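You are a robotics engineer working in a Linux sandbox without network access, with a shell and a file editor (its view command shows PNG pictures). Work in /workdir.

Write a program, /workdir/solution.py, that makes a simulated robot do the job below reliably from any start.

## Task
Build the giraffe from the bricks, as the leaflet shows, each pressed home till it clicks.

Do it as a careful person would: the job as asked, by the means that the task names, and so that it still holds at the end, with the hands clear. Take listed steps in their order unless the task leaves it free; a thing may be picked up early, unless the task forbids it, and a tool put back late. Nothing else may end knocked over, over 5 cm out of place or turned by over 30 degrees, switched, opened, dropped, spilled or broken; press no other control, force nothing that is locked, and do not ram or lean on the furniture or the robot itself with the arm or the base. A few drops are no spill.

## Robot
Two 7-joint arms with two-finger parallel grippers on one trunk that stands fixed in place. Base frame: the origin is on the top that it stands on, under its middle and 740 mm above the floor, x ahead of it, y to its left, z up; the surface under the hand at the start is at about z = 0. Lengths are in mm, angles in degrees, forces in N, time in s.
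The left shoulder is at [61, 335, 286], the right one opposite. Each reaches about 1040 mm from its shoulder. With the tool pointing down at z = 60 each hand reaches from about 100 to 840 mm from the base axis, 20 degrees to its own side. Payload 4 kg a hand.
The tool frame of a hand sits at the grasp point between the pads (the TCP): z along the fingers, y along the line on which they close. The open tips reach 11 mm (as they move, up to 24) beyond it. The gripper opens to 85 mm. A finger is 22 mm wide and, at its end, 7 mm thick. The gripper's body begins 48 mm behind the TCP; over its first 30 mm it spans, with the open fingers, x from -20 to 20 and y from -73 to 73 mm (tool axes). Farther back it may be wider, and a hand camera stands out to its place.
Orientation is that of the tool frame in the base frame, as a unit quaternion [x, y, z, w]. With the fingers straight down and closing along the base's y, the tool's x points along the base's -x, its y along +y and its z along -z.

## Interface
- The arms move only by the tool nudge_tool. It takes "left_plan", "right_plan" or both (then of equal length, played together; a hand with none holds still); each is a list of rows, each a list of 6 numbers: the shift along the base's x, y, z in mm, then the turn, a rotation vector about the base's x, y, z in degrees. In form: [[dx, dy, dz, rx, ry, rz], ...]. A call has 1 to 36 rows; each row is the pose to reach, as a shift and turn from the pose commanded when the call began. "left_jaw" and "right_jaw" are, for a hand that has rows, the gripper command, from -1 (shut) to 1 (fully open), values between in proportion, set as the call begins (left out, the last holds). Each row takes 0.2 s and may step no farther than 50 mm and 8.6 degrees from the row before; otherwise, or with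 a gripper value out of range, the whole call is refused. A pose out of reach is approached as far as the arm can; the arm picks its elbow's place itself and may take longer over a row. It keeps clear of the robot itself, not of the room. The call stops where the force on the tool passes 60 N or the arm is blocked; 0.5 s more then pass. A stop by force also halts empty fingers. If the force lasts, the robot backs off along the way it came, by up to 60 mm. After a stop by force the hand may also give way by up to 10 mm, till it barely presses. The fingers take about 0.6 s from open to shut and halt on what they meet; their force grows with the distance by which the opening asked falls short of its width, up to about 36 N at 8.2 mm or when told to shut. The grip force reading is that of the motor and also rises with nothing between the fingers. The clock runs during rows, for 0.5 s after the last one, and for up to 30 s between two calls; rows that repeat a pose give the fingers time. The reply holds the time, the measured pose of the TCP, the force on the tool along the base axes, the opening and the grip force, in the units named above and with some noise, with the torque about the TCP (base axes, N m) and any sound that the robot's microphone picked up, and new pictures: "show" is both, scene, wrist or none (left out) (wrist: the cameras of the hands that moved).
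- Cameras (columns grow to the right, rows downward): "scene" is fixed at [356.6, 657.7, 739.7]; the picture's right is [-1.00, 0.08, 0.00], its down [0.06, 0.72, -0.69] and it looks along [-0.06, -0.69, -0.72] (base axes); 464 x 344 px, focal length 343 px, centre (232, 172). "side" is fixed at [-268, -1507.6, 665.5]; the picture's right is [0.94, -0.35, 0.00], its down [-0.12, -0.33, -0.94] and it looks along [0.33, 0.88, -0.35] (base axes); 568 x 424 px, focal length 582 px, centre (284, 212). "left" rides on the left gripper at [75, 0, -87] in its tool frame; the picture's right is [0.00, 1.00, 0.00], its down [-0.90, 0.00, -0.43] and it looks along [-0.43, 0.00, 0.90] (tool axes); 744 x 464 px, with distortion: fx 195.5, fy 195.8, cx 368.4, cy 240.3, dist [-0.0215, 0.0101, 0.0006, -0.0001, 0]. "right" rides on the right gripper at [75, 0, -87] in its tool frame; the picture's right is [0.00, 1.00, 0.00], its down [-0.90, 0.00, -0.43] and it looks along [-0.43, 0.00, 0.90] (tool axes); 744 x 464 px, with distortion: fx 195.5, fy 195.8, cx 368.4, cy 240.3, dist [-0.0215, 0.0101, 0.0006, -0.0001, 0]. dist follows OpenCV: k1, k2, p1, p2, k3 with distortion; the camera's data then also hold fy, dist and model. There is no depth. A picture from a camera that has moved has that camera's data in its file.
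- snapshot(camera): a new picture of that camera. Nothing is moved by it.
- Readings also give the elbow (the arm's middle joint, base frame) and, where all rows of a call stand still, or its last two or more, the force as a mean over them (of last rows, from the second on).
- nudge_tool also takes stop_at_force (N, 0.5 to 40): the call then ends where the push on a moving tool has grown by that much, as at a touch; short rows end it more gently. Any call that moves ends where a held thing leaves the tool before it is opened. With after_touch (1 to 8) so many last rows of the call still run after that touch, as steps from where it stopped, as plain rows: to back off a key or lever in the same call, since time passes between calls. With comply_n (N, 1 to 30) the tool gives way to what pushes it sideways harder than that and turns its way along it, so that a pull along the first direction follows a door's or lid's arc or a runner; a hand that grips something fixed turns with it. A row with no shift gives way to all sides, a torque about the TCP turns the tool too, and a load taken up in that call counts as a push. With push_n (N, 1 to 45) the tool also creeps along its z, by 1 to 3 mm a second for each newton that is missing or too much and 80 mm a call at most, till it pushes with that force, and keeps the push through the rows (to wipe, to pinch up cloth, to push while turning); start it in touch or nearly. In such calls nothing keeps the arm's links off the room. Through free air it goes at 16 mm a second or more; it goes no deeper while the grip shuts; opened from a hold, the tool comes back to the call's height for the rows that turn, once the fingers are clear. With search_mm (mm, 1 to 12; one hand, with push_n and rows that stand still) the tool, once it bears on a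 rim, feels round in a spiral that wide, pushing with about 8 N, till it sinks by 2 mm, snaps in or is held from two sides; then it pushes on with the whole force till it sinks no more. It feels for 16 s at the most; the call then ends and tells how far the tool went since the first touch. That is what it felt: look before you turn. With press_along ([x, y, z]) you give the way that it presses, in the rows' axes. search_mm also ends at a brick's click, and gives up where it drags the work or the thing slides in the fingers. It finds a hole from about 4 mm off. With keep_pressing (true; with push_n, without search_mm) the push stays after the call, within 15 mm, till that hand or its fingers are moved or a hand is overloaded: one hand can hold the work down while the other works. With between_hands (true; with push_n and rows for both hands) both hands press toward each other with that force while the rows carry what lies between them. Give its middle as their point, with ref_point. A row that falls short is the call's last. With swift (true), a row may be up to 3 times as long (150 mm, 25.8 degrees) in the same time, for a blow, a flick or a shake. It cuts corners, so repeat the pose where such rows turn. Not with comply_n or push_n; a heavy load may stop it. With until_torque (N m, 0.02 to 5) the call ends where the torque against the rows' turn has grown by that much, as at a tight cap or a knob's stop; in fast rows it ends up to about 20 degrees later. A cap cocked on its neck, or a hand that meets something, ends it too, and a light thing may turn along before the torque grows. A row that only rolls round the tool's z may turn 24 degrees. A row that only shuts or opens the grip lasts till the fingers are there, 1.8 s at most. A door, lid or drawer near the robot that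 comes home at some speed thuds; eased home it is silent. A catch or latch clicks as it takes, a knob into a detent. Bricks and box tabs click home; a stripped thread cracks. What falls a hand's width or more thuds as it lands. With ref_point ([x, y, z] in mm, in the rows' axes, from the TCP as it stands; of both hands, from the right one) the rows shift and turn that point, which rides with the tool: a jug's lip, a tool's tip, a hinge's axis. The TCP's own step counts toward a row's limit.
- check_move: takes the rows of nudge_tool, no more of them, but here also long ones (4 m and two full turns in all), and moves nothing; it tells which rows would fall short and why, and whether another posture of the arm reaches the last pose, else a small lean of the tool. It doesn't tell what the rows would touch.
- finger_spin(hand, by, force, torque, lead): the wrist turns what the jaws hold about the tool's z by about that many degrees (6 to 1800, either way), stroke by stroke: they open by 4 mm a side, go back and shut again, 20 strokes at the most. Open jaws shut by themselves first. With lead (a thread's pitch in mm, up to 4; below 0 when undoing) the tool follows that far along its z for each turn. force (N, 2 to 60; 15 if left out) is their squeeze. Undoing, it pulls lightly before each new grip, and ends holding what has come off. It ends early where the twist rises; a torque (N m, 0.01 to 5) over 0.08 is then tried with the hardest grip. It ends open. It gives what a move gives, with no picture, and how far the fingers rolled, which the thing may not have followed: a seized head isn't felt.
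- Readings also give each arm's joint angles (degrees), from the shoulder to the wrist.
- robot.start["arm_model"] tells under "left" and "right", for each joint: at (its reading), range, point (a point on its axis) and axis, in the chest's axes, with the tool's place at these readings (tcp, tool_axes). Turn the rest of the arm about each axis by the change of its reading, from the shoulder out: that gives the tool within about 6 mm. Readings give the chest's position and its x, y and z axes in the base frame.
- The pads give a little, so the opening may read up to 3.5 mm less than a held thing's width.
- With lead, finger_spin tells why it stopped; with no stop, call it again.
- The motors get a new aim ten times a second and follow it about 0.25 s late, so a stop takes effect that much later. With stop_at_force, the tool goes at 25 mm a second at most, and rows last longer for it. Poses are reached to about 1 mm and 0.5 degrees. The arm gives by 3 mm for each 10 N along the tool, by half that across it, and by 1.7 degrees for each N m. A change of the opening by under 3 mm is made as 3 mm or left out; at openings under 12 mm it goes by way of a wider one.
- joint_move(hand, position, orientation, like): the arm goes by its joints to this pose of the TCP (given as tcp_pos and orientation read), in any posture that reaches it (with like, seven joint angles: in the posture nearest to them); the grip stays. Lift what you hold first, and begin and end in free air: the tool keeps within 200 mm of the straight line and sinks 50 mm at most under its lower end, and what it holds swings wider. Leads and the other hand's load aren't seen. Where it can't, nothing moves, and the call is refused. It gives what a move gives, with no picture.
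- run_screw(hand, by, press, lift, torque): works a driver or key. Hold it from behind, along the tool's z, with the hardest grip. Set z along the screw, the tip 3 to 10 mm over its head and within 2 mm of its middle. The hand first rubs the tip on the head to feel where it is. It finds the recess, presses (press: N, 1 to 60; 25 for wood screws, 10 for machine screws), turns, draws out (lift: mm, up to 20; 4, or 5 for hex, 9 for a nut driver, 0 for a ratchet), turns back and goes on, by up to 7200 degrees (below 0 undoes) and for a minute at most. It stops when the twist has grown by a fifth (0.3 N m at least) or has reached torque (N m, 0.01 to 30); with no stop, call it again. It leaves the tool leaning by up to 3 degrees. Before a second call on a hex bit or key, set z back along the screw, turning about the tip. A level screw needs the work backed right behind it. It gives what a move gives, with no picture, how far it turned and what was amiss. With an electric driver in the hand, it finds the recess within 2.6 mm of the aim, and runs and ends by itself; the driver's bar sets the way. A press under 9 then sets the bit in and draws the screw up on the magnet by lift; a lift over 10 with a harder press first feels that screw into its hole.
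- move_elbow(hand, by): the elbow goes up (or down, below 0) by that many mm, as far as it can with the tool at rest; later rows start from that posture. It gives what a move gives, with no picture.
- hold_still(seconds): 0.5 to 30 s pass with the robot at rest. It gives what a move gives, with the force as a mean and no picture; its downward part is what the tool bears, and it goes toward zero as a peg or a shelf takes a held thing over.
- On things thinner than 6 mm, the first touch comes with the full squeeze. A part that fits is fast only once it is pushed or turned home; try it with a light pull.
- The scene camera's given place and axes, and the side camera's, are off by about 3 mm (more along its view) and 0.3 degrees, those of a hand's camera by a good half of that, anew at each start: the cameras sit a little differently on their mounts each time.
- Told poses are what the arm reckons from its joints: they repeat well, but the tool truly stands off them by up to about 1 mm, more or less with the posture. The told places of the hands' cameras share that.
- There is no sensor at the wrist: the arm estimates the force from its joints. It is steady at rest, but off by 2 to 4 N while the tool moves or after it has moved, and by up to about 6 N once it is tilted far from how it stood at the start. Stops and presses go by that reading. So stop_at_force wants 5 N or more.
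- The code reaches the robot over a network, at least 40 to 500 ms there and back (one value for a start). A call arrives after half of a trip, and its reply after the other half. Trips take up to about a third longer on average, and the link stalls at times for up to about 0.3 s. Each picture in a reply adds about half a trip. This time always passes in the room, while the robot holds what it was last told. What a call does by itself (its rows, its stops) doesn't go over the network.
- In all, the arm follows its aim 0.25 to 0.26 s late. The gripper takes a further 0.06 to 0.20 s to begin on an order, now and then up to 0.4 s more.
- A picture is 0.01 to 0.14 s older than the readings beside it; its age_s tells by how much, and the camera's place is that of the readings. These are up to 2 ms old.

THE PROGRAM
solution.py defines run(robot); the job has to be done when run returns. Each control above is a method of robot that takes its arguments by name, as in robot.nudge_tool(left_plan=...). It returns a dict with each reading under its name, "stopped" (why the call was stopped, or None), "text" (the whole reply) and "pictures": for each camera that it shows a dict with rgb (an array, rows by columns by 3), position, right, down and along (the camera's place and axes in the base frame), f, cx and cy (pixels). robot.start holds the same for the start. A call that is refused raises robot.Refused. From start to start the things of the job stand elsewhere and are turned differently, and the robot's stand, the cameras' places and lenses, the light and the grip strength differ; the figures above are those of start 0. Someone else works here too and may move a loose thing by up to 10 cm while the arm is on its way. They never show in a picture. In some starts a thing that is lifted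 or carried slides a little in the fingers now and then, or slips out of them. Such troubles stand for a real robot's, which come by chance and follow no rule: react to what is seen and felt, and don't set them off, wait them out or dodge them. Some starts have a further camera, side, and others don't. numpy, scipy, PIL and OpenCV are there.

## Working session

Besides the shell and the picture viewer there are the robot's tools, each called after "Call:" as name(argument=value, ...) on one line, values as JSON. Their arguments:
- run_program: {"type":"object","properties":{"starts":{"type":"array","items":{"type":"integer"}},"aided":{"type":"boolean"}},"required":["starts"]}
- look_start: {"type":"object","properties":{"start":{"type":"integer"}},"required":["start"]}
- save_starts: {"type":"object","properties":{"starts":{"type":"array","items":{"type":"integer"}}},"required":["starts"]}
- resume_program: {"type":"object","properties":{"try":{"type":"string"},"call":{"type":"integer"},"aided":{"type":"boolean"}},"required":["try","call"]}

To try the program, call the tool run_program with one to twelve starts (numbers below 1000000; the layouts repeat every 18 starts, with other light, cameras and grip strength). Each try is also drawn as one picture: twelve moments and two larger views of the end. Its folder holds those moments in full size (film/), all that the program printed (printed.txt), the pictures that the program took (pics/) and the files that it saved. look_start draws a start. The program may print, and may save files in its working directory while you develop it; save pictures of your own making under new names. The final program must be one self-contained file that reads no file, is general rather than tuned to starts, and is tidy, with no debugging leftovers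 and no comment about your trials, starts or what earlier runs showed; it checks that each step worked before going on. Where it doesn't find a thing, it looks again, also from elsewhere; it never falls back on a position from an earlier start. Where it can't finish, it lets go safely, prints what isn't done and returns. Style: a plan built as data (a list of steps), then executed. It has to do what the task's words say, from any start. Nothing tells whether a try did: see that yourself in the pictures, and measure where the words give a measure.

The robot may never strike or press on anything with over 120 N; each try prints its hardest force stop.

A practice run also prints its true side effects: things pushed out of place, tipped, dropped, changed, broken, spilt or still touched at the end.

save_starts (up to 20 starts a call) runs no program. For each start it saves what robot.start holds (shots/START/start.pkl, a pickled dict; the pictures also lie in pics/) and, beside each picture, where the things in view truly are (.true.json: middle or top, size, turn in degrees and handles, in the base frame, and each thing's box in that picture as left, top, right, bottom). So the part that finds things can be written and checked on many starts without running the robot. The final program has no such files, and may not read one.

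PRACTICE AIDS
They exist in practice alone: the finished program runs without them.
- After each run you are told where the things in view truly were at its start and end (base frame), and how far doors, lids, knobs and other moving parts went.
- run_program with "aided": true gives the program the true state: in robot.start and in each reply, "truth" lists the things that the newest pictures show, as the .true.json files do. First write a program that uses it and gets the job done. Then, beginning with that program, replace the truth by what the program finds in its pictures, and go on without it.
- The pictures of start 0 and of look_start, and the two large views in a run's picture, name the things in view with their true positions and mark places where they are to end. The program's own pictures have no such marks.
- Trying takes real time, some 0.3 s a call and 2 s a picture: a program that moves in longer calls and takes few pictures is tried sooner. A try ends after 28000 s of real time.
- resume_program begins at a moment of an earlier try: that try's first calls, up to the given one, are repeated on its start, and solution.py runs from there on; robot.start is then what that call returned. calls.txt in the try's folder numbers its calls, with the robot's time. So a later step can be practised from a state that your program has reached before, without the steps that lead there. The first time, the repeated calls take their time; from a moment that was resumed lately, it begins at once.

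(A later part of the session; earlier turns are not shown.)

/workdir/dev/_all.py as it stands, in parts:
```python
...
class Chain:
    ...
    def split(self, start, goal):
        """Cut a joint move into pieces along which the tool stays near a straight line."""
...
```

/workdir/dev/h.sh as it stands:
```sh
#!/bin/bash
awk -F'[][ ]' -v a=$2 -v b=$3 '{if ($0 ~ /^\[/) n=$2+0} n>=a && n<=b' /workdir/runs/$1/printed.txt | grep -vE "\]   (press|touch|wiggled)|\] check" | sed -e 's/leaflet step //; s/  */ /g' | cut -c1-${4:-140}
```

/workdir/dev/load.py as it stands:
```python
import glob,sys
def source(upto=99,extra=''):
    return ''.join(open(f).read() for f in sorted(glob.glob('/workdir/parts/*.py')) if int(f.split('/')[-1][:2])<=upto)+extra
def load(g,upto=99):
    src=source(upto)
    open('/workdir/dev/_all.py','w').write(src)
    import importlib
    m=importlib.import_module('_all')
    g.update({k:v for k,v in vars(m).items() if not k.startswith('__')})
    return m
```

```bash
cd /workdir; cat parts/55_grips.py parts/60_arm.py parts/65_choose.py
```

```text
# ---------------------------------------------------------------------------------------------
# Ways to hold a brick
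# ---------------------------------------------------------------------------------------------

PAD_HALF_WIDTH, WIDEST_GRIP = 11.0, 66.0
TIPS_OVER_STUDS, TIPS_OVER_TABLE, TIPS_AT_LIP = 6.5, 2.5, 1.7
AXES = np.vstack([np.eye(3), -np.eye(3)])


@dataclass(frozen=True, eq=False)
class Grip:
    tool: Pose      # the tool in the brick's frame
    width: float


def grip_on(shape, rot, ups, margin, along=0.0):
    """The grip with the tool turned by rot, its tips that margin above whatever the brick lies on.

    All is in the brick's frame; ups are the directions that point up while it is held.
    """
    size = shape.size + STUD_HEIGHT * UP
    closing = np.abs(rot[:, 1]).argmax()
    anchor = np.array([along, 0, shape.height / 2])
    if closing == 2:
        anchor += [-STUD_PITCH / 2 * shape.sloped, 0, STUD_HEIGHT / 2]
    depth = 10.0
    for up in ups:
        room = anchor @ up - (hull_of(shape) @ up).min() - margin - PAD_HALF_WIDTH * abs(rot[:, 0] @ up)
        depth = min(depth, room / max(-rot[:, 2] @ up, 0.1))
    return Grip(Pose(anchor + (depth - tip_reach(size[closing])) * rot[:, 2], rot), size[closing])


def closing_axes(shape):
    """The brick's axes along which the fingers can close on it and turn it over."""
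    narrow = shape.size[0] < WIDEST_GRIP and not shape.sloped
    return [axis for axis in AXES if narrow or axis[0] == 0]


def turns_needed(shape, up):
    """How often a brick has to be taken and turned until it is upright, given which way is up."""
    if up[2] > 0.99:
        return 0
    pivot = unit(np.cross(up, UP))
    return 1 if up[2] > -0.8 and any(axis @ pivot > 0.9 for axis in closing_axes(shape)) else 2


def steady_ups(shape):
    """The brick's directions that can point up when it is set down."""
    if shape.sloped:
        return [rest.R[2].round(6) for rest in rests_of(shape) if rest.R[2, 2] > -0.99]
    return list(AXES)


def sinks_to(shape, goal, up):
    """Whether a brick that is let go with one direction up is sure to sink until the goal is up."""
    angles = np.linspace(0, np.arccos(np.clip(goal @ up, -1, 1)) + np.radians(8), 12)
    ups = np.outer(np.cos(angles), goal) + np.outer(np.sin(angles), unit(up - goal * (goal @ up)))
    heights = ups @ corners_of(shape).mean((0, 1)) - (hull_of(shape) @ ups.T).min(0)
    return bool((np.diff(heights) > 0).all())


def bite(shape, grip):
    """The area in mm2 with which a pad lies on the brick."""
    pad = itertools.product(np.arange(-10.5, 11), [0], tip_reach(grip.width) - np.arange(0.5, 20))
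    faces = model_of(shape).solids[0]
    return int((grip.tool.apply(list(pad)) @ faces[:, :3].T < faces[:, 3]).all(1).sum())


def ways_to_turn(shape, up):
    """Ways to take a lying brick and set it down no farther from upright, the best first.

    Each is a grip, the tool's pitch at the end, and the brick's direction that is up in the end.
    """
    margins = TIPS_OVER_TABLE, TIPS_OVER_STUDS, TIPS_OVER_STUDS + PLATE_HEIGHT
    ways, end = [], (shape.length / 2 - 1) * STUD_PITCH
    for axis, pitch, goal in itertools.product(closing_axes(shape), range(-70, 41, 10), steady_ups(shape)):
        if abs(axis @ up) > 0.5 or axis @ goal or turns_needed(shape, goal) > turns_needed(shape, up):
            continue
        down = unit(axis * (axis @ up) - up)
        rot = np.c_[np.cross(axis, down), axis, down] @ turn('y', -pitch)
        full = np.degrees(np.arctan2(-rot[:, 0] @ goal, -rot[:, 2] @ goal))
        for slack in (0, 15, 30, 42, 50) if goal @ up < 0.5 else (0,):
            ending = full - np.sign(full - pitch) * slack
            last_up = (tool_down(0, ending) @ rot.T)[2]
            if not -72 < ending < 42 or (slack and not sinks_to(shape, goal, last_up)):
                continue
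            for margin, along in itertools.product(margins, {0} if axis[0] else {0, end, -end}):
                grip = grip_on(shape, rot, [up, last_up], margin, along)
                area = bite(shape, grip)
                effort = (abs(pitch + 10) + abs(ending + 10) + 1.3 * slack + 30 * abs(axis[2])
                          + margin + abs(along) + max(0, 260 - area) / 4)
                if area > 80:
                    ways.append((turns_needed(shape, goal), effort, grip, ending, goal))
    ways = [way[2:] for way in sorted(ways, key=lambda way: way[:2])]
    if shape.sloped and not turns_needed(shape, up):    # the last resort: by its back and its low front lip
        ways += [(grip_on(shape, tool_down(side, pitch), [UP], TIPS_AT_LIP), pitch, UP)
                 for pitch in (0, 10, -10, 20, -20, 30, -30, -40) for side in (90, 270)]
    return ways


def held_balls(shape, held):
    """Balls in the tool frame that cover a held brick."""
    feet = studs_of(replace(shape, sloped=False)) * [1, 1, 0.6]
    return np.c_[held.apply(feet), np.full(len(feet), 15)]


# ---------------------------------------------------------------------------------------------
# Commands to the arms
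# ---------------------------------------------------------------------------------------------

FULL_OPENING = 85.0
PARKED = np.array([4, -12, 0, 42, 0, 50, 0], float)
SAG = 0.38      # mm by which the arm gives for each newton that it presses with


class Trouble(Exception):
    """A part of the job did not go as meant."""


class Refusal(Trouble):
    """The robot would not do as told, and has not moved."""


class DeadEnd(Trouble):
    """Trying again would not help."""


class Link:
    """The robot, its latest readings and the sounds heard so far."""

    def __init__(self, robot):
        self.robot, self.readings, self.sounds = robot, dict(robot.start), ''

    @property
    def clicks(self):
        return self.sounds.count('click')

    @property
    def joins(self):
        """The clicks, less the pops of bricks that have come apart again."""
        return self.clicks - self.sounds.count('pop')

    def call(self, control, **arguments):
        try:
            reply = getattr(self.robot, control)(**arguments)
        except self.robot.Refused as refusal:
            refused(control, arguments, refusal)  #DEV
            raise Refusal(f'{control} was refused: {refusal}') from refusal
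        record(control, arguments, reply)  #DEV
        self.readings.update(reply)
        self.sounds += str(reply.get('heard', ''))
        return reply


class Arm:
    def __init__(self, link, side):
        start = link.robot.start
        chest = Pose(np.array(start['chest position']), np.array(start['chest axes']).T)
        self.link, self.side = link, side
        self.chain = Chain(start['arm_model'][side], chest)
        self.aim = self.pose        # the pose last commanded
        self.retreat = None         # the way back into free air, while the hand is among the bricks
        self.unreached = []         # poses that the robot would not take it to
        self.camera_trim = 0.0      # by how much the camera sits farther along the tool than told

    def read(self, name):
        return np.array(self.link.readings[f'{self.side}_{name}'], float)

    @property
    def q(self):
        return self.read('joint angles')

    @property
    def pose(self):
        return Pose(self.read('tcp_pos'), Rotation.from_quat(self.read('orientation')).as_matrix())

    @property
    def opening(self):
        return float(self.read('grip_width'))

    @property
    def parked(self):
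        """The posture in which it is out of the other arm's way."""
        return np.r_[PARKED[:6], np.clip(self.q[6], -150, 150)]

    def move(self, *targets, opening=None, rest=0, stride=20.0, **options):
        """Take the tool along straight lines through the targets, then rest for some rows."""
        way = [self.aim]
        for target in targets:
            last = way[-1]
            count = max(np.linalg.norm(target.p - last.p) / stride,
                        np.linalg.norm(rotvec(target.R @ last.R.T)) / 7, 1)
            way += [last.towards(target, share) for share in np.linspace(0, 1, int(np.ceil(count)) + 1)[1:]]
        options[f'{self.side}_plan'] = [
            np.r_[pose.p - self.aim.p, rotvec(pose.R @ self.aim.R.T)].round(3).tolist()
            for pose in way[1:] + way[-1:] * rest]
        if opening is not None:
            options[f'{self.side}_jaw'] = float(np.clip(2 * opening / FULL_OPENING - 1, -1, 1))
        reply = self.link.call('nudge_tool', **options)
        self.arrive(way[-1], reply)
        return reply

    def swing(self, q):
        """Go by the joints to a posture; where that is refused, by halves, and a short way straight."""
        pose = self.chain.pose(q)
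        try:
            reply = self.link.call('joint_move', hand=self.side, position=pose.p.tolist(), like=q.tolist(),
                                   orientation=Rotation.from_matrix(pose.R).as_quat().tolist())
        except Refusal:
            if np.abs(q - self.q).max() < 12:
                self.move(pose)
            else:
                self.swing((self.q + q) / 2)
                self.swing(q)
            return
        if reply['stopped']:
            self.link.call('hold_still', seconds=0.5)
        self.arrive(pose, reply)

    def arrive(self, target, reply):
        """Keep track of the commanded pose, and object where the tool has not got there."""
        leeway = 4 + 1.5 * SAG * np.linalg.norm(self.read('wrist_force'))
        if reply['stopped'] or np.linalg.norm(self.pose.p - target.p) > leeway:
            self.aim = self.pose
            if not reply['stopped']:
                self.unreached.append(target)
            raise Trouble(reply['stopped'] or f'the {self.side} hand fell short')
        self.aim = target

    def weigh(self, target):
        """Move a little and give the force on the tool at rest there."""
        return np.array(self.move(target, rest=2, stride=1.0)[f'{self.side}_mean force'])

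    def picture(self):
        view = View(self.link.call('snapshot', camera=self.side)['pictures'][self.side])
        view.pose = view.pose.shifted(self.camera_trim * self.pose.R[:, 2])
        return view


# ---------------------------------------------------------------------------------------------
# Choosing arm, grip and posture
# ---------------------------------------------------------------------------------------------

BACK_OFF = 55.0                             # between a brick and the pose from which the hand looks at it
PLANNED_ROOM, LEAST_ROOM = 6.0, 2.5         # the gap between anything and the arm behind the fingers
TAKING_ROOM, LEAVING_ROOM = 14.0, 10.0      # how much wider than the brick the fingers open


@dataclass(eq=False)
class Stop:
    """A place of the tool, with the posture in free air from which it goes there straight."""
    arm: Arm
    tool: Pose
    before: Pose
    q: np.ndarray
    cost: float


@dataclass(eq=False)
class Transfer:
    """One brick taken and set elsewhere: on its seat, or for the time being on the table."""
    brick: Brick
    grip: Grip
    take: Stop
    leave: Stop
    settles: Pose = None    # how it will lie on the table; None if it goes on its seat

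    @property
    def cost(self):
        arm = self.take.arm
        hides_seat = self.grip.tool.inverse().p[0] > 8      # the brick juts out under the camera
        return (self.take.cost + self.leave.cost + np.abs(self.take.q - self.leave.q).max() / 70
                + np.abs(self.take.q - arm.q).max() / 70 + (arm.pose.p[2] > 700) + 5 * hides_seat)


class Chooser:
    """Weighs the ways to do something, with the table as it is now believed to be."""

    def __init__(self, table, arms, room):
        self.table, self.arms, self.room, self.known = table, arms, room, {}

    def stop(self, arm, tool, before, opening, but=None):
        """The best way for that arm to come straight from one pose to another, or None."""
        if (tool.apply(HAND_BALLS[:, :3])[:, 2] - HAND_BALLS[:, 3]).min() < self.room:
            return None
        key = (arm.side, *tool.p.round(1), *tool.R.round(2).flat, *before.p.round(), opening)
            other, = (one for one in self.arms if one is not arm)
            obstacles = self.table.obstacles(but) + other.chain.capsules(PARKED)
            balls = np.vstack([HAND_BALLS, finger_balls(opening)])
            poses = [before.towards(tool, share) for share in np.linspace(0, 1, 5)]
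            barred = any(itertools.starmap(Pose.near, itertools.product(poses, arm.unreached)))
            self.known[key] = None
            for q in [] if barred else arm.chain.postures(tool)[:4]:
                way = arm.chain.follow(q, poses)
                if way is None:
                    continue
                free = arm.chain.clearance(way, balls, obstacles).min(0)
                body = free[:-len(finger_balls(opening))].min()
                if body > self.room and free.min() > self.room / 6:
                    cost = arm.chain.strain(q) + arm.chain.strain(way[0]) + max(0, 20 - body) / 7
                    cost += max(0, 3.5 - free.min()) / 2 + 4 * sum(map(tool.near, self.table.visited))
                    self.known[key] = Stop(arm, tool, before, way[0], cost)
                    break

    def at_table(self, arm, tool, opening, brick):
        """The stop at which to take a loose brick or to set it down."""
        return self.stop(arm, tool, tool.shifted(BACK_OFF * unit(UP - tool.R[:, 2])), opening, brick)

    def at_seat(self, arm, tool, opening, step, brick=None):
        """The stop at which to press a brick home; the way to it leads over all that is built."""
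        levels = max([other.level + 1 for other in self.table.built] + [0]) - step.level
        stop = self.stop(arm, tool, tool.shifted((42 + max(levels, 0) * BRICK_HEIGHT) * UP), opening, brick)
        screened = hidden(self.table.plate.apply(rim_marks(0, 5)), tool.apply(HAND_CAMERA), self.table.screens)
        return stop and replace(stop, cost=stop.cost + 15 * screened.mean())

    def direct(self, brick, step, pose=None):
        """The best transfer of an upright brick to its seat, or None. Pose is where it would be."""
        pose, shape = pose or brick.pose, brick.shape
        if turns_needed(shape, pose.R[2]):
            return None
        pose = Pose.flat(*pose.p, pose.yaw)
        for pitches in ((0,), (-8, 8), (-16, 16)):
            found = []
            for arm, pitch, side in itertools.product(self.arms, pitches, (0, 180)):
                grip = grip_on(shape, tool_down(side, pitch), [UP], TIPS_OVER_STUDS, step.hold_at * STUD_PITCH)
                takes = [self.at_table(arm, pose @ Pose.flat(0, 0, 0, spin) @ grip.tool,
                                       grip.width + TAKING_ROOM, brick) for spin in shape.same_turns]
                for spin in (0, 90)[:1 + (shape is SQUARE)] if any(takes) else ():
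                    leave = self.at_seat(arm, self.table.plate @ step.seat @ Pose.flat(0, 0, 0, spin) @ grip.tool,
                                         grip.width + LEAVING_ROOM, step, brick)
                    found += [Transfer(brick, grip, take, leave) for take in takes if take and leave]
            if found:
                return min(found, key=lambda transfer: transfer.cost)
        return None

    def relay(self, brick, step, rng):
        """A transfer to a free spot that brings a brick nearer to being upright and in reach."""
        shape = brick.shape
        spots = self.table.free_spots(shape, brick)[:6]
        ways = [(awkward, *way) for awkward in (False, True) for way in ways_to_turn(shape, brick.pose.R[2])]
        ways.sort(key=lambda way: turns_needed(shape, way[-1]))
        for (awkward, grip, ending, goal), arm in itertools.product(ways, self.arms):
            take = self.at_table(arm, brick.pose @ grip.tool, grip.width + TAKING_ROOM, brick)
            if take is None or (take.cost > 4) != awkward:
                continue
            for spot, yaw in itertools.product(spots, rng.permutation(8) * 45):
                lying = tool_down(yaw, ending) @ grip.tool.R.T
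                tool = self.set_down(shape, lying, spot) @ grip.tool
                leave = self.at_table(arm, tool, grip.width + LEAVING_ROOM, brick)
                if leave and leave.cost < 5:
                    tip = Rotation.align_vectors([UP], [lying @ goal])[0].as_matrix()
                    settles = self.set_down(shape, tip @ lying, spot)
                    if goal[2] < 1 or step is None or self.direct(brick, step, settles):
                        return Transfer(brick, grip, take, leave, settles)
        return None

    def resting_place(self, arm, shape, held, width, rng):
        """Where to put a brick out of the hand: the stop and the pose it will lie in, or None."""
        ways = []
        for goal in steady_ups(shape):
            x, y, z = held.R @ goal
            lean = np.degrees(np.arctan2(-x, -z))
            if abs(y) < 0.3 and -72 < lean < 40:
                ways.append((turns_needed(shape, goal), abs(lean), lean))
        for (_, _, lean), spot in itertools.product(sorted(ways), self.table.free_spots(shape)[:8]):
            poses = [self.set_down(shape, tool_down(yaw, lean) @ held.R, spot) for yaw in rng.permutation(8) * 45]
            tools = [pose @ held.inverse() for pose in poses]
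            rise = max(0, 3 + PAD_HALF_WIDTH * abs(tools[0].R[2, 0]) - tools[0].apply([0, 0, tip_reach(width)])[2])
            stops = [self.at_table(arm, tool.shifted(rise * UP), width + LEAVING_ROOM, None) for tool in tools]
            if any(stops):
                return min(((stop, pose) for stop, pose in zip(stops, poses) if stop),
                           key=lambda way: way[0].cost + np.abs(way[0].q - arm.q).max() / 70)
        return None

    @staticmethod
    def set_down(shape, rot, spot):
        """The pose in which a brick, turned by rot, touches the table with its middle over a spot."""
        hull = hull_of(shape) @ rot.T
        return Pose(spot * [1, 1, 0] - np.r_[hull.mean(0)[:2], hull[:, 2].min()], rot)

    def lookout(self, point, distance, yaws, pitches):
        """A stop from which a hand camera sees the point from that distance, or None."""
        ahead = HAND_CAMERA + distance * np.array([-0.17, 0, 1])
        for pitch in pitches:
            found = []
            for arm, yaw in itertools.product(self.arms, yaws):
                rot = tool_down(yaw, pitch)
                tool = Pose(point - rot @ ahead, rot)
                stop = self.stop(arm, tool, tool, FULL_OPENING)
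                if stop and not hidden(point[None], tool.apply(HAND_CAMERA), self.table.covers())[0]:
                    found.append(stop)
            if found:
                return min(found, key=lambda stop: stop.cost / 2 + np.abs(stop.q - stop.arm.q).max() / 60
                           + 2 * (stop.arm.pose.p[2] > 700))
        return None
```

```bash
cd /workdir; cat parts/50_table.py parts/35_leaflet.py
```

```text
# ---------------------------------------------------------------------------------------------
# What is known of the table
# ---------------------------------------------------------------------------------------------

SIGHT = 560.0
TRUNK_SCREENS = [((-35, -35, 0), (35, 35, 120)), ((-125, -28, 88), (72, 28, 103))]
LOOSE_THINGS = Box(Pose.flat(0, 0), np.array([2000, 2000, 26]))


class Table:
    """The leaflet, the plate with what is built on it, and the loose bricks as last seen."""

    def __init__(self, feet, stand=None, back_edge=None):
        leaflet = leaflet_obstacles(stand) if stand else []
        self.fixed = TRUNK + leaflet + (room_obstacles(back_edge) if back_edge else [])
        self.screens = np.array([box_solid(-box.half, box.half, box.pose) for box in leaflet]
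                                + [box_solid((-45, -45, 0), (45, 45, 290), Pose.flat(*foot)) for foot in feet]
                                + [box_solid(*corners) for corners in TRUNK_SCREENS])
        self.plate, self.built, self.bricks = None, [], []
        self.plate_sure = False     # whether the plate can't be off by a whole stud
        self.visited = []   # poses from which a hand has looked already; a new one shows more
        self.landmarks = [*feet, *(stand.apply(on_sheet((-200, 200), (0,))) if stand else [])]
        cells = np.array(list(itertools.product(range(-20, 941, 40), range(-620, 621, 40), [12])), float)
        bodies = self.fixed + [Capsule(foot, foot + UP, 60) for foot in feet]
        self.cells = cells[np.min([body.distance(cells) for body in bodies], 0) > 12]
        self.unseen = np.ones(len(self.cells), bool)

    @property
    def build(self):
        """The model of the plate and its bricks, in the plate's frame."""
        return Model.join([model_of(PLATE)] + [model_of(step.shape).at(step.seat) for step in self.built])

    @property
    def standing(self):
        return [Brick(step.colour, step.shape, self.plate @ step.seat) for step in self.built]

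    @property
    def supports(self):
        """The plate and its bricks."""
        return [Brick('green', PLATE, self.plate), *self.standing] if self.plate else []

    @property
    def height(self):
        return max([step.level + 1 for step in self.built] + [0]) * BRICK_HEIGHT

    @property
    def wanted(self):
        """For each colour, the shapes that are still to be built in."""
        shapes = {}
        for step in PLAN:
            if step not in self.built and step.shape not in shapes.setdefault(step.colour, []):
                shapes[step.colour].append(step.shape)
        return shapes

    def on_plate(self, brick):
        """Whether a loose brick lies on the plate, at its rim or on what is built."""
        return bool(self.plate) and all(abs(self.plate.inverse().apply(brick.middle)[:2]) < PLATE.size[:2] / 2 + 16)

    def around(self, bricks):
        """The other loose bricks that lie close to these, the nearest first."""
        def distance(other):
            return min(brick.box.distance(other.hull).min() for brick in bricks)
        return sorted((other for other in self.bricks if other not in bricks and distance(other) < 50),
                      key=distance)

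    def obstacles(self, but=None):
        return self.fixed + [brick.box for brick in self.supports + self.bricks if brick is not but]

    def overhead(self, but=None):
        """What an arm on its way has to clear."""
        tall = [brick.box for brick in self.supports + self.bricks
                if brick is not but and brick.hull[:, 2].max() > 26]
        return self.fixed + [LOOSE_THINGS] + tall

    def lacks(self, colour):
        """Whether fewer bricks of that colour are known than the plan has."""
        known = [brick for brick in self.bricks if brick.score > GOOD_FIT] + self.built
        return (sum(one.colour == colour for one in known) < sum(step.colour == colour for step in PLAN))

    def free_spots(self, shape, but=None):
        """Places between known things where a brick could stand alone, the handiest first."""
        outline = cv2.convexHull(np.float32([*self.landmarks, self.plate.p])[:, :2].copy())
        spots = self.cells[[cv2.pointPolygonTest(outline, tuple(cell[:2]), True) > 10 for cell in self.cells]]
        room = np.min([body.distance(spots) for body in self.obstacles(but)], 0) - shape.size[0] / 2
        cost = np.linalg.norm(spots - self.plate.p, axis=1) + 4 * np.maximum(0, 90 - room)
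        chosen = []
        for spot in spots[room > 35][cost[room > 35].argsort()]:
            if all(gap(spot, other) > 110 for other in chosen):
                chosen.append(spot)
        return chosen

    def locate_plate(self, view, hand, height=0.0):
        """Bring the plate's place up to date. Gives its pose as this picture has it, or None."""
        guess = self.plate and self.plate.shifted(height * UP)
        others = np.concatenate([hand, self.screens])
        pose = fit_plate(view, self.build, guess, others)
        if pose:
            close = np.linalg.norm(pose.p - view.pose.p) < CLOSE_LOOK + self.height / 2
            self.plate_sure = ((self.plate_sure and gap(pose.p, guess.p) < 5)
                               or (close and best_rival(view, pose, others)[1] < -2))
            self.plate = Pose.flat(*pose.p[:2], 0, pose.yaw)
        return pose

    def seat_shows(self, view, plate, step, hand):
        """How well the picture shows the studs that the step's brick is to cover."""
        others = [other for other in self.built if other.level <= step.level and other != step]
        build = Model.join([model_of(PLATE)] + [model_of(other.shape).at(other.seat) for other in others])
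        local = step.seat.inverse().apply(build.points)
        under = (np.abs(local[:, :2]) < step.shape.size[:2] / 2 - 1).all(1) & (np.abs(local[:, 2] - 4) < 1)
        seen = visible(view, build.only(under), plate, hand)
        score = agreement(view, *edge_pixels(view, seen, plate)).mean() if len(seen.points) > 40 else 1.0
        note('seat', len(seen.points), float(score))  #DEV
        return score

    def brick_shows(self, view, plate, step, hand):
        """How well the picture shows the step's brick on its seat."""
        solids = [model_of(other.shape).at(plate @ other.seat).solids for other in self.built if other != step]
        others, model, seat = np.concatenate([hand, *solids]), model_of(step.shape), plate @ step.seat
        pose, _ = slide(view, model, seat.shifted(2 * UP), others, (0, 0, 0.5), (0, 0, 8))
        pose, score = refine(view, model, pose, (0.4, 0.4, 2, 0.3, 0.3, 0.5), others)
        note('placed', (seat.inverse() @ pose).p, score, colour_of(view, silhouette(view, pose.apply(hull_of(step.shape)))))  #DEV
        return score

    def check_build(self, view, plate, hand):
        """Strike off the built bricks that a picture from the side shows neither by colour nor by edges."""
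        solids = np.concatenate([hand, self.screens, self.build.at(plate).solids])
        flanks = list(itertools.product((-12, -8, -4), (-16.5, 16.5), (5, 9, 13)))
        for step in sorted(self.built, key=lambda one: -one.level):
            points = (plate @ step.seat).apply(flanks)
            shares = sample(view.colours[step.colour], view.project(points[~hidden(points, view.pose.p, solids)]))
            note('check', step, len(shares), shares.mean() if len(shares) else -1)  #DEV
            if (len(shares) > 4 and shares.mean() < 0.15 and not any(step.bears(other) for other in self.built)
                    and self.brick_shows(view, plate, step, hand) < GOOD_FIT):
                self.built.remove(step)

    def covers(self, hand=NO_SOLIDS):
        """The solids that may hide a loose brick."""
        return np.concatenate([hand, self.screens, *(brick.model.solids[:1] for brick in self.standing)])

    def notice(self, view, hand):
        """Bring the loose bricks in this picture up to date."""
        others = self.covers(hand)
        self.unseen &= ~in_sight(view, self.cells, others, 0.85 * SIGHT)
        stale = [brick for brick in self.bricks if shows(view, brick, others) and not stays(view, brick, others)]
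        self.bricks = [brick for brick in self.bricks if brick not in stale]
        for colour in self.wanted:
            tried = np.zeros(view.rgb.shape[:2], bool)
            for _ in range(3):
                taken = np.zeros(tried.shape, np.uint8)
                for brick in self.bricks + [brick for brick in self.standing if brick.colour == colour]:
                    taken |= silhouette(view, brick.hull)
                taken = cv2.dilate(taken, np.ones((5, 5), np.uint8)) > 0
                for blob in blobs((view.colours[colour] > 0.4) & ~taken & ~tried):
                    on_hand = hidden(view.meet(blob[::10], 0), view.pose.p, hand).mean() > 0.5
                    tried[blob[:, 1], blob[:, 0]] = on_hand or not self.examine(view, blob, colour, others)
        for brick in stale:     # in glare or shade its colour may not show
            again = any(one.is_for(brick) and one.overlaps(brick) and one.score > CLEAR_FIT for one in self.bricks)
            if not again and brick.score > GOOD_FIT and np.linalg.norm(brick.pose.p - view.pose.p) < CLOSE_LOOK:
                self.examine(view, np.argwhere(silhouette(view, brick.hull))[:, ::-1], brick.colour, others)

    def examine(self, view, blob, colour, others):
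        """Enter the brick behind a patch, or a guess that wants a closer look. True for a good fit."""
        place, along, down = view.meet(blob.mean(0) + [(0, 0), (1, 0), (0, 1)], 12)
        area = len(blob) * np.linalg.norm(np.cross(along - place, down - place))
        if (not 200 < area < 20000 or not in_sight(view, place[None], self.screens)[0]
                or any(body.distance(place) < 0 for body in self.fixed)):
            return False
        neighbours = self.fixed + [brick.box for brick in self.bricks if brick.score > GOOD_FIT]
        supports = [brick.box for brick in self.supports]
        brick = identify(view, blob, colour, self.wanted.get(colour, []), supports, neighbours, others)
        if brick is None:
            if (area < 600 or np.linalg.norm(place - view.pose.p) < CLOSE_LOOK
                    or hidden(place[None], view.pose.p, others)[0]):
                return False
            brick = Brick(colour, SQUARE, Pose.flat(*place[:2]), seen_from=np.inf)
        if brick.score <= GOOD_FIT and self.plate and gap(place, self.plate.p) > 600:
            return False
        surroundings = brick.middle + (brick.hull - brick.middle) * [1.3, 1.3, 1]
        share = 0.5 if brick.score > CLEAR_FIT and self.on_plate(brick) else 0.8
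        if not shows(view, brick, others, share) or not in_sight(view, surroundings, NO_SOLIDS).all():
            brick.seen_from = np.inf
        rivals = [other for other in self.bricks if brick.overlaps(other)]
        if any(other.rank >= brick.rank for other in rivals):
            return False
        note('see', brick.colour, brick.shape.name, brick.pose.p, brick.pose.yaw, brick.pose.R[2], brick.score, brick.seen_from)  #DEV
        self.bricks = [other for other in self.bricks if other not in rivals] + [brick]
        if brick.score > GOOD_FIT and brick.seen_from < SIGHT:
            self.landmarks.append(brick.pose.p)
        return brick.score > GOOD_FIT


def in_sight(view, points, others, sight=SIGHT):
    """Which points the camera sees from near enough and from steeply enough above."""
    rays, pixels = points - view.pose.p, view.project(points)
    distance = np.linalg.norm(rays, axis=1)
    seen = (distance < sight) & (-rays[:, 2] > 0.55 * distance)
    seen &= ((pixels > 4) & (pixels < view.size - 5)).all(1)
    return seen & ~hidden(points, view.pose.p, others)


def shows(view, brick, others, share=0.8):
    return in_sight(view, brick.hull, others).mean() >= share


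def fit_in_place(view, brick, others):
    """How well the picture shows the brick where it is believed to lie."""
    pose, score = refine(view, model_of(brick.shape), brick.pose, (3, 3, 1.5, 0.5, 0.5, 3), others)
    return score if gap(pose.p, brick.pose.p) < 4 else 0.0


def stays(view, brick, others):
    """False where this picture can tell better what lies there, or shows that the brick is gone."""
    distance = np.linalg.norm(brick.pose.p - view.pose.p)
    if distance < 0.8 * brick.seen_from and not (brick.seen_from < CLOSE_LOOK and brick.score > CLEAR_FIT):
        return False
    if fit_in_place(view, brick, others) > max(0.75 * brick.score, GOOD_FIT):
        return True
    return distance > max(brick.seen_from, 200) and view.colours['wood'][silhouette(view, brick.hull)].mean() < 0.4


# ---------------------------------------------------------------------------------------------
# The leaflet's stand and the walls, which the arms have to keep off
# ---------------------------------------------------------------------------------------------

SHEET_WIDTH, SHEET_HEIGHT, SHEET_SLANT = 420.0, 297.0, 60.0


def on_sheet(sideways, upward):
    """Points of the sheet in the stand's frame (middle of the lower edge, x into the stand)."""
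    side, up = np.array(list(itertools.product(sideways, upward)), float).T
    return np.c_[up * np.cos(np.radians(SHEET_SLANT)), side, up * np.sin(np.radians(SHEET_SLANT))]


def find_leaflet(views):
    """The stand's pose: white sheet, wood before and beside it, green plan in its last panel."""
    marks = [(on_sheet(np.linspace(-203, 203, 8), (8, 70, 130, 210, 285)), {'paper': 1, 'wood': -1}),
             (on_sheet(np.linspace(-200, 200, 9), (0,)) - [12, 0, 0], {'paper': -2, 'wood': 1}),
             (on_sheet((-222, 222), (15, 50, 90, 140)), {'paper': -0.7, 'wood': 1}),
             (on_sheet((-175, -150, -125), (30, 60)), {'green': 2})]
    layers = [(view, points, sum(weight * view.colours[name] for name, weight in weights.items()))
              for view in views for points, weights in marks]

    def score(params):
        return sum(sample(image, view.project(spread_flat(points, params))).sum(1)
                   for view, points, image in layers)

    guesses = []
    for yaw in range(-125, 126, 10):
        grid = np.array(list(itertools.product(range(150, 1001, 25), range(-650, 651, 25), [yaw])))
        scores = score(grid)
        guesses += [(scores[i], grid[i]) for i in scores.argsort()[-2:]]
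    guesses.sort(key=lambda guess: -guess[0])
    stages = [((10, 10, 3), (3, 3, 3)), ((3, 3, 1), (3, 3, 3))]
    (x, y, yaw), best = max((search(score, guess, stages) for _, guess in guesses[:8]),
                            key=lambda found: found[1])
    return Pose.flat(x, y, 0, yaw) if best > 30 else None


def find_back_edge(views, stand):
    """The table's edge behind the stand, with x into the wall: wood before it, none beyond."""
    square = Pose.flat(*stand.p, 90 * round(stand.yaw / 90))
    sideways = [side * far for side in (-1, 1) for far in range(230, 601, 20)]

    def wood(*depths):
        points = square.apply(list(itertools.product(depths, sideways, [0])))
        return sum(sample(view.colours['wood'], view.project(points)).sum() for view in views)

    best, depth = max((wood(x - 22, x - 8) - wood(x + 8, x + 22), x) for x in range(164, 360, 6))
    note('edge', depth, best)  #DEV
    return square @ Pose.flat(depth if best > 15 else 190, 0)


def leaflet_obstacles(stand):
    """The sheet and its prop."""
    sheet = Pose(on_sheet([0], [SHEET_HEIGHT / 2])[0], turn('y', -SHEET_SLANT))
    return [Box(stand @ sheet, np.array([SHEET_HEIGHT / 2 + 8, SHEET_WIDTH / 2 + 8, 7])),
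            Box(stand @ Pose.flat(140, 0, 50), np.array([75, SHEET_WIDTH / 2 + 8, 60]))]


def room_obstacles(edge):
    """The wall, all that is beyond the table's ends, and its back corners, where other things stand."""
    return [Box(edge @ Pose.flat(x, y), np.array(half)) for x, y, half in
            [(500, 0, (500, 2000, 2000)), (0, 1280, (2000, 500, 2000)), (0, -1280, (2000, 500, 2000)),
             (0, 670, (150, 300, 100)), (0, -670, (150, 300, 100))]]
```

```bash
cd /workdir; dev/h.sh 024_start71 55 130 190; sed -n 90,125p runs/024_start71/calls.txt | cut -c1-200
```

```text
[59 124] plate [385.03 96.07 0.01] [ -0.15 -0.24 173.87] 74.75 0.74 [0.74]
[59 124] lift 0.01
[59 124] load [-0.03 -0.83 31.32] 0.64 free [ 0.35 0.01 -0.27] [-0.2 -0.56 0.02] 0.64 1.00
[59 124] home [ 0.48 -0.1 9.97] [ 0.24 0.09 -0.19] tips [7.88 7.88] 0.05 dz -0.75 0.01
[66 138] plate [384.96 95.03 8.24] [ -0.1 -0.28 173.87] 55.81 0.77 [0.77 0.47 0.41 0.25]
[66 138] lift 8.24
[70 143] plate [385.15 95.43 -0.67] [ 0.1 -0.29 173.89] 84.61 0.56 [0.56]
[70 143] placed [-0.15 -0.18 1.51] 0.52 brown
[75 154] !! nudge_tool None click
[77 156] pushed 0 0 -0.28 0
[78 158] look_at [620. 60. 12.] 280 left
[80 161] look_at [300. 180. 12.] 280 left
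[82 165] plate [385.46 95.17 -0.6 ] [ 0.2 0.71 173.92] 101.54 0.56 [0.56]
[82 165] see yellow 2x4 brick [187.21 110.43 -0.09] 116.95 [ 0. -0. 1.] 0.67 310.18
[82 165] look_at [ 180. -140. 12.] 280 left
[84 170] look_at [ 820. -180. 12.] 280 left
[86 176] see lime 2x2 brick [ 839.62 -154.96 -0.14] 30.38 [-0. -0. 1.] 0.58 297.65
[86 176] see yellow sloped brick [ 759.11 -101.44 -0.13] 78.37 [0. 0. 1.] 0.66 289.15
[86 176] transfer 2, lime 2x2 brick right [ 839.62 -154.96 -0.14] tool z [ 0.24 0.14 -0.96] to None [-0.27 0.03 -0.96]
[92 190] see lime 2x2 brick [ 838.27 -154.99 -0.03] 28.71 [ 0. -0. 1.] 0.65 194.10
[92 190] see yellow 2x2 brick [777.95 46.81 0.08] 36.17 [-0. 0. 1.] 0.71 280.33
[92 190] see yellow 2x2 brick [709.09 42.44 -0.02] 28.91 [-0. -0. 1.] 0.66 inf
[94 196] last look True 0.60 0.65
[97 201] !! nudge_tool stopped in row 3 (right hand): the held thing left the tool; the commanded pose is now the measured one None
2, lime 2x2 brick: stopped in row 3 (right hand): the held thing left the tool; the commanded pose is now the measured one
[98 202] look_at [385.46 95.17 39.2 ] 210 right
[100 206] plate [384. 94.28 -4.27] [ 0.21 2.32 173.86] 104.33 0.44 [0.44 0.41 0.39 0.37]
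[100 206] see yellow 2x2 brick [710.17 41.83 0.08] 27.01 [-0. -0. 1.] 0.52 inf
[102 210] plate [384.35 94.66 -1.35] [ -0.32 -0.73 174. ] 96.13 0.46 [0.46 0.43 0.43 0.42]
[102 210] look_at [ 820. -180. 12.] 250 right
[104 216] see lime 2x2 brick [ 813.82 -186.17 -0.05] 79.28 [-0. 0. 1.] 0.56 268.44
[104 216] see yellow 2x2 brick [706.82 43.49 -0.09] 27.53 [ 0. -0. 1.] 0.52 341.80
[104 216] look_at [ 813.82 -186.17 11.7 ] 200 right
[106 220] see lime 2x2 brick [ 813.33 -186.51 0.02] 79.87 [-0. 0. 1.] 0.63 217.74
2, lime 2x2 brick: no arm can get at the brick
[106 220] look_at [384.35 94.66 39.2 ] 210 right
[108 224] plate [384.22 94.46 -0.85] [ 0.83 1.52 173.93] 104.13 0.41 [0.41 0.38 0.34 0.39]
[110 228] plate [385.57 91.25 -1.33] [ -0.13 -0.14 173.98] 73.66 0.38 [0.38 0.33 0.26 0.35]
[110 228] placed [ 0.56 -0.25 5.79] 0.44 None
[110 228] placed [-0.21 -0.15 5.99] 0.35 None
[110 228] look_at [ 813.33 -186.51 11.77] 200 right
[112 234] see lime 2x2 brick [ 813.2 -184.95 -0.05] 79.17 [-0. -0. 1.] 0.59 219.34
2, lime 2x2 brick: no arm can get at the brick
[112 234] look_at [385.57 91.25 39.2 ] 210 right
[114 238] plate [383.92 94.9 0.33] [ 0.11 -0.28 173.95] 104.51 0.37 [0.37 0.34 0.3 0.34]
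[116 242] plate [385.45 91.36 -1.04] [ -0.38 -0.02 173.91] 74.23 0.39 [0.39 0.3 0.19 0.36]
[116 242] placed [ 0.52 -0.14 6.12] 0.45 None
[116 242] placed [-0.31 -0.37 5.82] 0.33 None
[116 242] transfer 2, lime 2x2 brick right [ 813.2 -184.95 -0.05] tool z [ 0.17 -0.03 -0.98] to [540. 220. 0.] [ 0.17 -0. -0.98]
[119 249] see lime 2x2 brick [ 813.51 -186.14 -0.1 ] 79.98 [0. 0. 1.] 0.63 202.12
[119 249] look_at [ 813.51 -186.14 11.65] 200 right
[122 256] see lime 2x2 brick [ 813.38 -186.6 0.06] 79.79 [0. 0. 1.] 0.68 218.86
2, lime 2x2 brick: no arm can get at the brick
[122 256] look_at [385.45 91.36 39.2 ] 210 right
[124 259] plate [384.3 94.56 -0.53] [ 1.2 0.77 173.81] 104.42 0.42 [0.42 0.39 0.36 0.37]
[126 264] plate [384.32 94.84 -0.19] [ -0.05 -1.1 173.99] 95.42 0.44 [0.44 0.41 0.41 0.41]
[126 264] look_at [ 813.38 -186.6 11.81] 200 right
[128 272] see lime 2x2 brick [ 813.42 -185.55 -0.11] 80.10 [0. 0. 1.] 0.68 219.55
2, lime 2x2 brick: no arm can get at the brick
[128 272] look_at [384.32 94.84 39.2 ] 210 right
[130 276] plate [384.2 94.96 0.55] [ 0.41 -0.51 174. ] 104.95 0.36 [0.36 0.33 0.3 0.34]
90 188.6 s joint_move
91 190.1 s nudge_tool
92 190.2 s snapshot
93 195.8 s nudge_tool
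94 195.9 s snapshot
95 197.9 s nudge_tool
96 199.6 s nudge_tool
97 200.9 s nudge_tool
98 202.2 s nudge_tool
99 205.6 s joint_move
100 205.7 s snapshot
101 209.9 s joint_move
102 209.9 s snapshot
103 216.3 s joint_move
104 216.4 s snapshot
105 220.4 s joint_move
106 220.4 s snapshot
107 224.1 s joint_move
108 224.1 s snapshot
109 228.4 s joint_move
110 228.5 s snapshot
111 234.3 s joint_move
112 234.3 s snapshot
113 238.0 s joint_move
114 238.1 s snapshot
115 242.4 s joint_move
116 242.5 s snapshot
117 247.5 s joint_move
118 249.1 s nudge_tool
119 249.1 s snapshot
120 254.2 s joint_move
121 255.6 s joint_move
122 255.7 s snapshot
123 259.3 s joint_move
124 259.4 s snapshot
125 263.5 s joint_move
```

View /workdir/runs/024_start71/film.png

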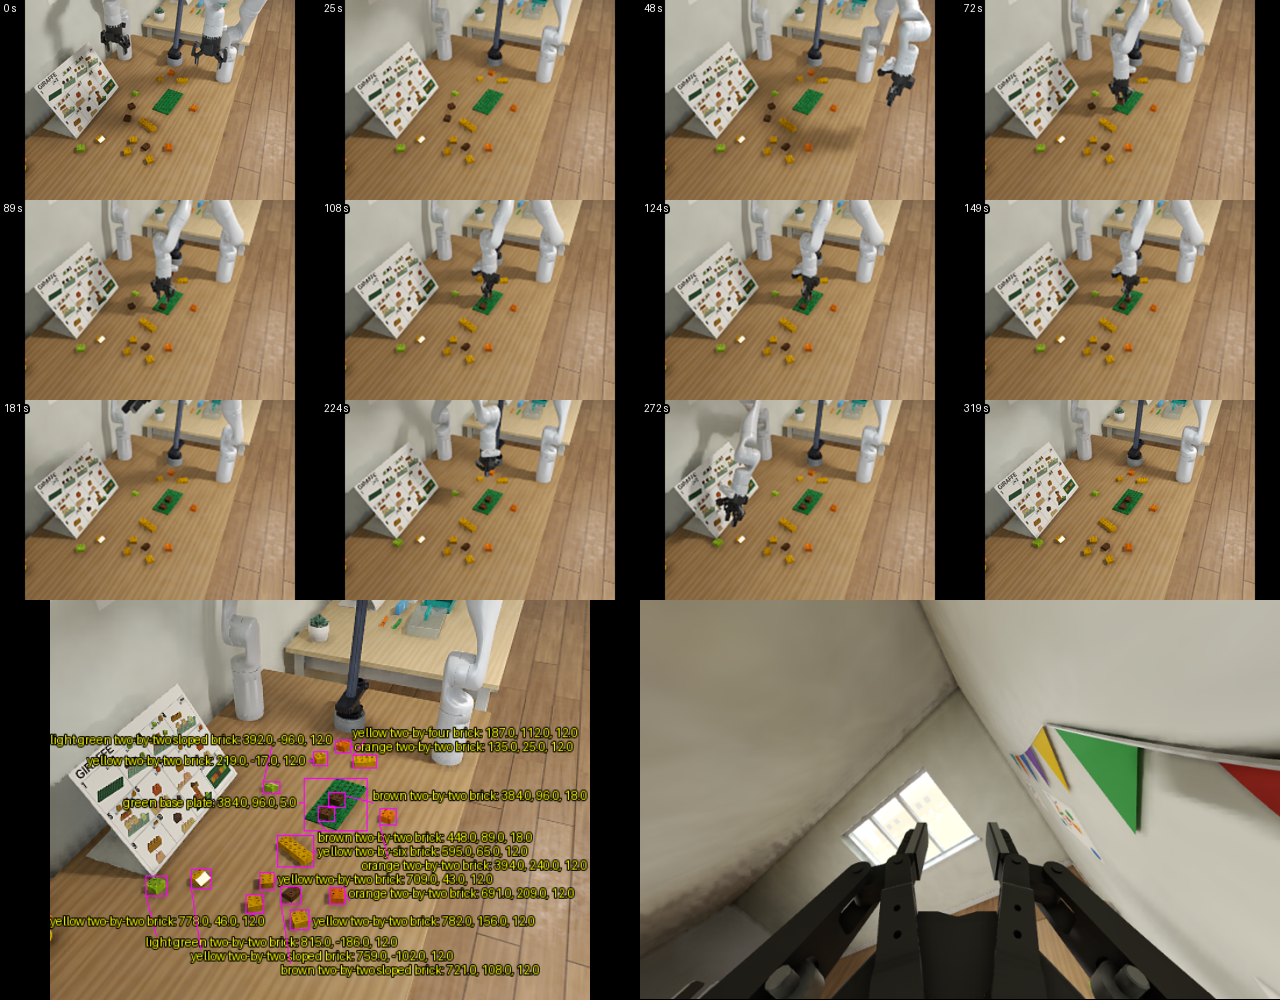

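```bash
cd /workdir; dev/h.sh 024_start56 380 410 190; sed -n 385,400p runs/024_start56/calls.txt | cut -c1-200; cat dev/replay.py; cat dev/tail.py
```

```text
[382 732] !! nudge_tool None click
[386 736] plate [228.98 -3.73 -1.42] [ 0.03 -0.44 80.7 ] 83.01 0.42 [0.42 0.39 0.39 0.39]
[386 736] placed [0.01 0. 0.06] 0.56 yellow
[386 736] transfer 10, brown sloped brick left [278.09 135.45 -0.1 ] tool z [-0. -0. -1.] to None [ 0. 0. -1.]
[390 749] see brown sloped brick [279.36 132.71 -0.01] -115.32 [-0. -0. 1.] 0.58 188.47
[392 751] last look True 0.66 0.58
[396 762] !! joint_move stopped (left hand): the held thing left the tool; the commanded pose is now the measured one thud
[397 763] !! hold_still None thud
10, brown sloped brick: stopped (left hand): the held thing left the tool; the commanded pose is now the measured one
[398 765] look_at [228.98 -3.73 173.6 ] 210 left
[400 768] plate [227.32 -4.74 -0.15] [ 0.36 -0.34 80.52] 80.53 0.51 [0.51]
[402 771] plate [227.68 -7.11 -0.05] [-0.02 -0.3 80.42] 69.74 0.43 [0.43 0.4 0.4 0.4 ]
[402 771] look_at [260. 420. 12.] 250 left
[404 778] look_at [420. 260. 12.] 250 left
[406 781] look_at [100. 540. 12.] 250 left
[408 786] look_at [ 20. 220. 12.] 280 left
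385 736.1 s nudge_tool
386 736.2 s snapshot
387 741.1 s joint_move
388 747.7 s joint_move
389 749.1 s nudge_tool
390 749.3 s snapshot
391 751.2 s nudge_tool
392 751.3 s snapshot
393 753.3 s nudge_tool
394 755.1 s nudge_tool
395 756.3 s nudge_tool
396 762.2 s joint_move
397 763.4 s hold_still
398 764.8 s nudge_tool
399 768.1 s joint_move
400 768.2 s snapshot
"""b=replay(run,start,upto): runs the current parts on the logged replies; gives the Builder at that call"""
from load import *; M=load(globals())
import pickle,glob,cv2,numpy as np,traceback
np.set_printoptions(suppress=True,precision=1,linewidth=200)
class Halt(BaseException): pass
def unpack(r):
    r=dict(r);r['pictures']={k:{**p,'rgb':cv2.imdecode(p['rgb'],1)} for k,p in r.get('pictures',{}).items()};return r
def replay(run,st,upto,verbose_from=10**9):
    LOG=pickle.load(open(f'/workdir/runs/{int(run):03d}_start{st}/out.pkl','rb'))
    class R:
        start=unpack(LOG[0][3]);i=0
        class Refused(Exception): pass
        def __getattr__(s,name):
            def f(**a):
                R.asked=(name,a)
                if R.i+1>=len(LOG) or LOG[R.i+1][0]>upto: raise Halt
                R.i+=1;n,c,a0,r=LOG[R.i]
                if c!=name or ('position' in a and np.abs(np.subtract(a['position'],a0['position'])).max()>3): print('diverged at',n,c,name);raise Halt
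                if 'refused' in r: raise R.Refused(r['refused'])
                return unpack(r)
            return f
    M.refused=M.record=lambda *a:0;M.TEST_OFFSET=lambda:np.zeros(3)
    M.note=lambda *a:print(LOG[R.i][0],*a) if LOG[R.i][0]>=verbose_from else 0
    b=M.Builder(R())
    try: b.survey();b.carry_out(M.PLAN)
    except Halt as e: b.tb=e.__traceback__
    b.asked=R.asked
    return b
def frames(b):
    out={};t=b.tb
    while t: out[t.tb_frame.f_code.co_name]=t.tb_frame.f_locals;t=t.tb_next
    return out


import pickle,time,traceback
np.set_printoptions(suppress=True,precision=2,linewidth=250)
TEST_OFFSET=lambda:np.zeros(3)
LOG=[];NOW=[0,0]
def note(*a): print(f'[{NOW[0]} {NOW[1]:.0f}]',*[f'{x:.2f}' if isinstance(x,(float,np.floating)) else x for x in a])
def pack(r):
    r=dict(r);r['pictures']={k:{**p,'rgb':cv2.imencode('.png',np.asarray(p['rgb']))[1]} for k,p in r.get('pictures',{}).items()};return r
def record(control,args,r):
    NOW[0]+=1;NOW[1]=r.get('time',NOW[1])
    LOG.append((NOW[0],control,args,pack(r)))
    if r.get('stopped') or r.get('heard'): note('!!',control,r.get('stopped'),r.get('heard'))
def refused(control,args,why): LOG.append((NOW[0],control,args,{'refused':str(why),'pictures':{}}));note('refused',why,{k:np.round(v,1) for k,v in args.items() if k in('position','like')})
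_run=run
def run(robot):
    LOG.append((0,'start',{},pack(robot.start)))
    try: _run(robot)
    except Exception: print(traceback.format_exc())
    finally:
        note('cpu',time.process_time());pickle.dump(LOG,open('out.pkl','wb'));print(' '*3000)
```

```bash
cd /workdir; for r in runs/02[1-4]_*; do echo "$r: $(grep -c 'held thing left' $r/printed.txt) $(grep -c 'left the fingers' $r/printed.txt) $(grep -c 'slid too far' $r/printed.txt) $(grep -c 'not seen as expected' $r/printed.txt) thud $(grep -c 'thud' $r/printed.txt)"; done
```

```text
runs/021_start39: 4 0 0 0 thud 0
runs/021_start40: 0 0 0 0 thud 0
runs/021_start41: 2 0 0 0 thud 1
runs/021_start43: 0 0 0 0 thud 0
runs/021_start44: 0 0 0 0 thud 0
runs/021_start45: 2 0 0 0 thud 0
runs/022_start47: 0 0 0 0 thud 0
runs/022_start48: 0 0 0 0 thud 0
runs/022_start49: 0 0 0 0 thud 0
runs/022_start50: 0 0 0 0 thud 0
runs/022_start51: 2 0 0 0 thud 0
runs/022_start56: 0 0 0 0 thud 0
runs/023_start47: 0 0 0 0 thud 0
runs/023_start49: 0 0 0 0 thud 0
runs/023_start50: 0 0 0 0 thud 0
runs/023_start56: 6 0 0 0 thud 2
runs/023_start57: 0 0 0 0 thud 0
runs/023_start71: 2 0 0 0 thud 0
runs/024_start56: 2 0 0 0 thud 2
runs/024_start60: 2 0 0 0 thud 0
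runs/024_start61: 0 0 0 0 thud 0
runs/024_start64: 0 0 0 0 thud 0
runs/024_start70: 0 0 2 0 thud 0
runs/024_start71: 2 0 0 0 thud 0
```

```bash
cd /workdir/dev; cat > slips.py <<'E'
import pickle,glob,numpy as np
np.set_printoptions(suppress=True,precision=0,linewidth=200)
for f in sorted(glob.glob('/workdir/runs/0[12]*_start*/out.pkl')):
    L=pickle.load(open(f,'rb'))
    prev=None;grip_t=None
    for i,(n,c,a,r) in enumerate(L):
        if 'refused' in r: continue
        if c=='nudge_tool':
            for s in('left','right'):
                if a.get(s+'_jaw',1)==-1: grip_t=(n,r['time'])
        if r.get('stopped') and 'left the tool' in r['stopped']:
            s='left' if 'left hand' in r['stopped'] else 'right'
            print(f.split('/')[3],n,c,'from',np.array(prev[s+'_tcp_pos']),'at',np.array(r[s+'_tcp_pos']),'to',np.array(a.get('position',[0])),'dt %.1f'%(r['time']-prev['time']),'since grip %.1f'%(r['time']-grip_t[1]),r.get('heard'))
        if 'time' in r and 'left_tcp_pos' in r: prev=r
E
python slips.py
```

```text
012_start22 9 joint_move from [274. 545.  85.] at [355.  99. 101.] to [292.  18. 108.] dt 3.7 since grip 5.0 None
012_start23 36 joint_move from [ 326. -389.   85.] at [ 312. -317.   97.] to [ 268. -239.  114.] dt 1.9 since grip 3.1 None
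013_start31 21 joint_move from [396. 258.  85.] at [370.  55. 106.] to [292. -61. 122.] dt 2.2 since grip 3.4 None
014_start22 12 joint_move from [248. 256.  85.] at [278. 163.  82.] to [277.  36.  78.] dt 2.0 since grip 3.2 None
014_start22 408 joint_move from [572. 348.  85.] at [541. 465.  96.] to [521. 508. 105.] dt 1.7 since grip 3.0 None
014_start23 142 joint_move from [425.  22.  86.] at [382. -58.  93.] to [ 213. -210.  117.] dt 1.6 since grip 2.8 None
017_start110 238 joint_move from [ 39. 222.  86.] at [ 58. 209.  88.] to [225. -32. 118.] dt 1.5 since grip 2.6 None
017_start111 10 nudge_tool from [172. 197.  30.] at [172. 198.  85.] to [0] dt 1.5 since grip 1.5 None
017_start111 106 joint_move from [235. 160.  88.] at [150. 219.  81.] to [149. 220.  82.] dt 2.5 since grip 3.8 None
017_start111 210 joint_move from [ 460. -190.   85.] at [373. -87.  92.] to [255. -22.  98.] dt 2.0 since grip 3.3 None
018_start114 361 joint_move from [ 20. 240.  83.] at [ 73. 197. 121.] to [114. 101. 192.] dt 3.0 since grip 4.3 None
018_start118 40 nudge_tool from [423. -57.  98.] at [420. -57.  66.] to [0] dt 2.5 since grip 7.0 None
021_start39 21 nudge_tool from [175. 199.  30.] at [175. 199.  85.] to [0] dt 1.6 since grip 1.6 None
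021_start39 22 nudge_tool from [175. 199.  85.] at [175. 199.  85.] to [0] dt 0.5 since grip 0.0 None
021_start41 205 joint_move from [375. -92.  85.] at [ 305. -204.  161.] to [ 215. -272.  240.] dt 3.6 since grip 4.9 thud
021_start45 251 joint_move from [ 199. -354.   85.] at [ 244. -317.   99.] to [ 337. -201.  321.] dt 1.5 since grip 2.7 None
022_start51 294 nudge_tool from [204. 277.  30.] at [204. 277.  85.] to [0] dt 1.3 since grip 1.3 None
023_start56 72 joint_move from [240. 239.  84.] at [238.  58.  98.] to [238.  56.  98.] dt 2.7 since grip 3.9 None
023_start56 421 joint_move from [378.  63. 281.] at [343.  55. 270.] to [233.  -5. 232.] dt 2.7 since grip 7.7 thud
023_start56 479 joint_move from [ 373. -133.   79.] at [ 394. -378.  279.] to [ 392. -389.  297.] dt 3.6 since grip 4.8 thud
023_start71 368 joint_move from [778. 161.  86.] at [685.  97. 133.] to [384.  99. 176.] dt 2.3 since grip 3.6 None
024_start56 396 joint_move from [279. 133.  85.] at [266. 431. 238.] to [266. 432. 238.] dt 5.9 since grip 7.1 thud
024_start60 401 joint_move from [ 24. 221.  79.] at [102. 203.  97.] to [300.  48. 161.] dt 1.9 since grip 4.0 None
024_start71 97 nudge_tool from [ 833. -158.   32.] at [ 825. -162.   86.] to [0] dt 1.3 since grip 1.3 None
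```

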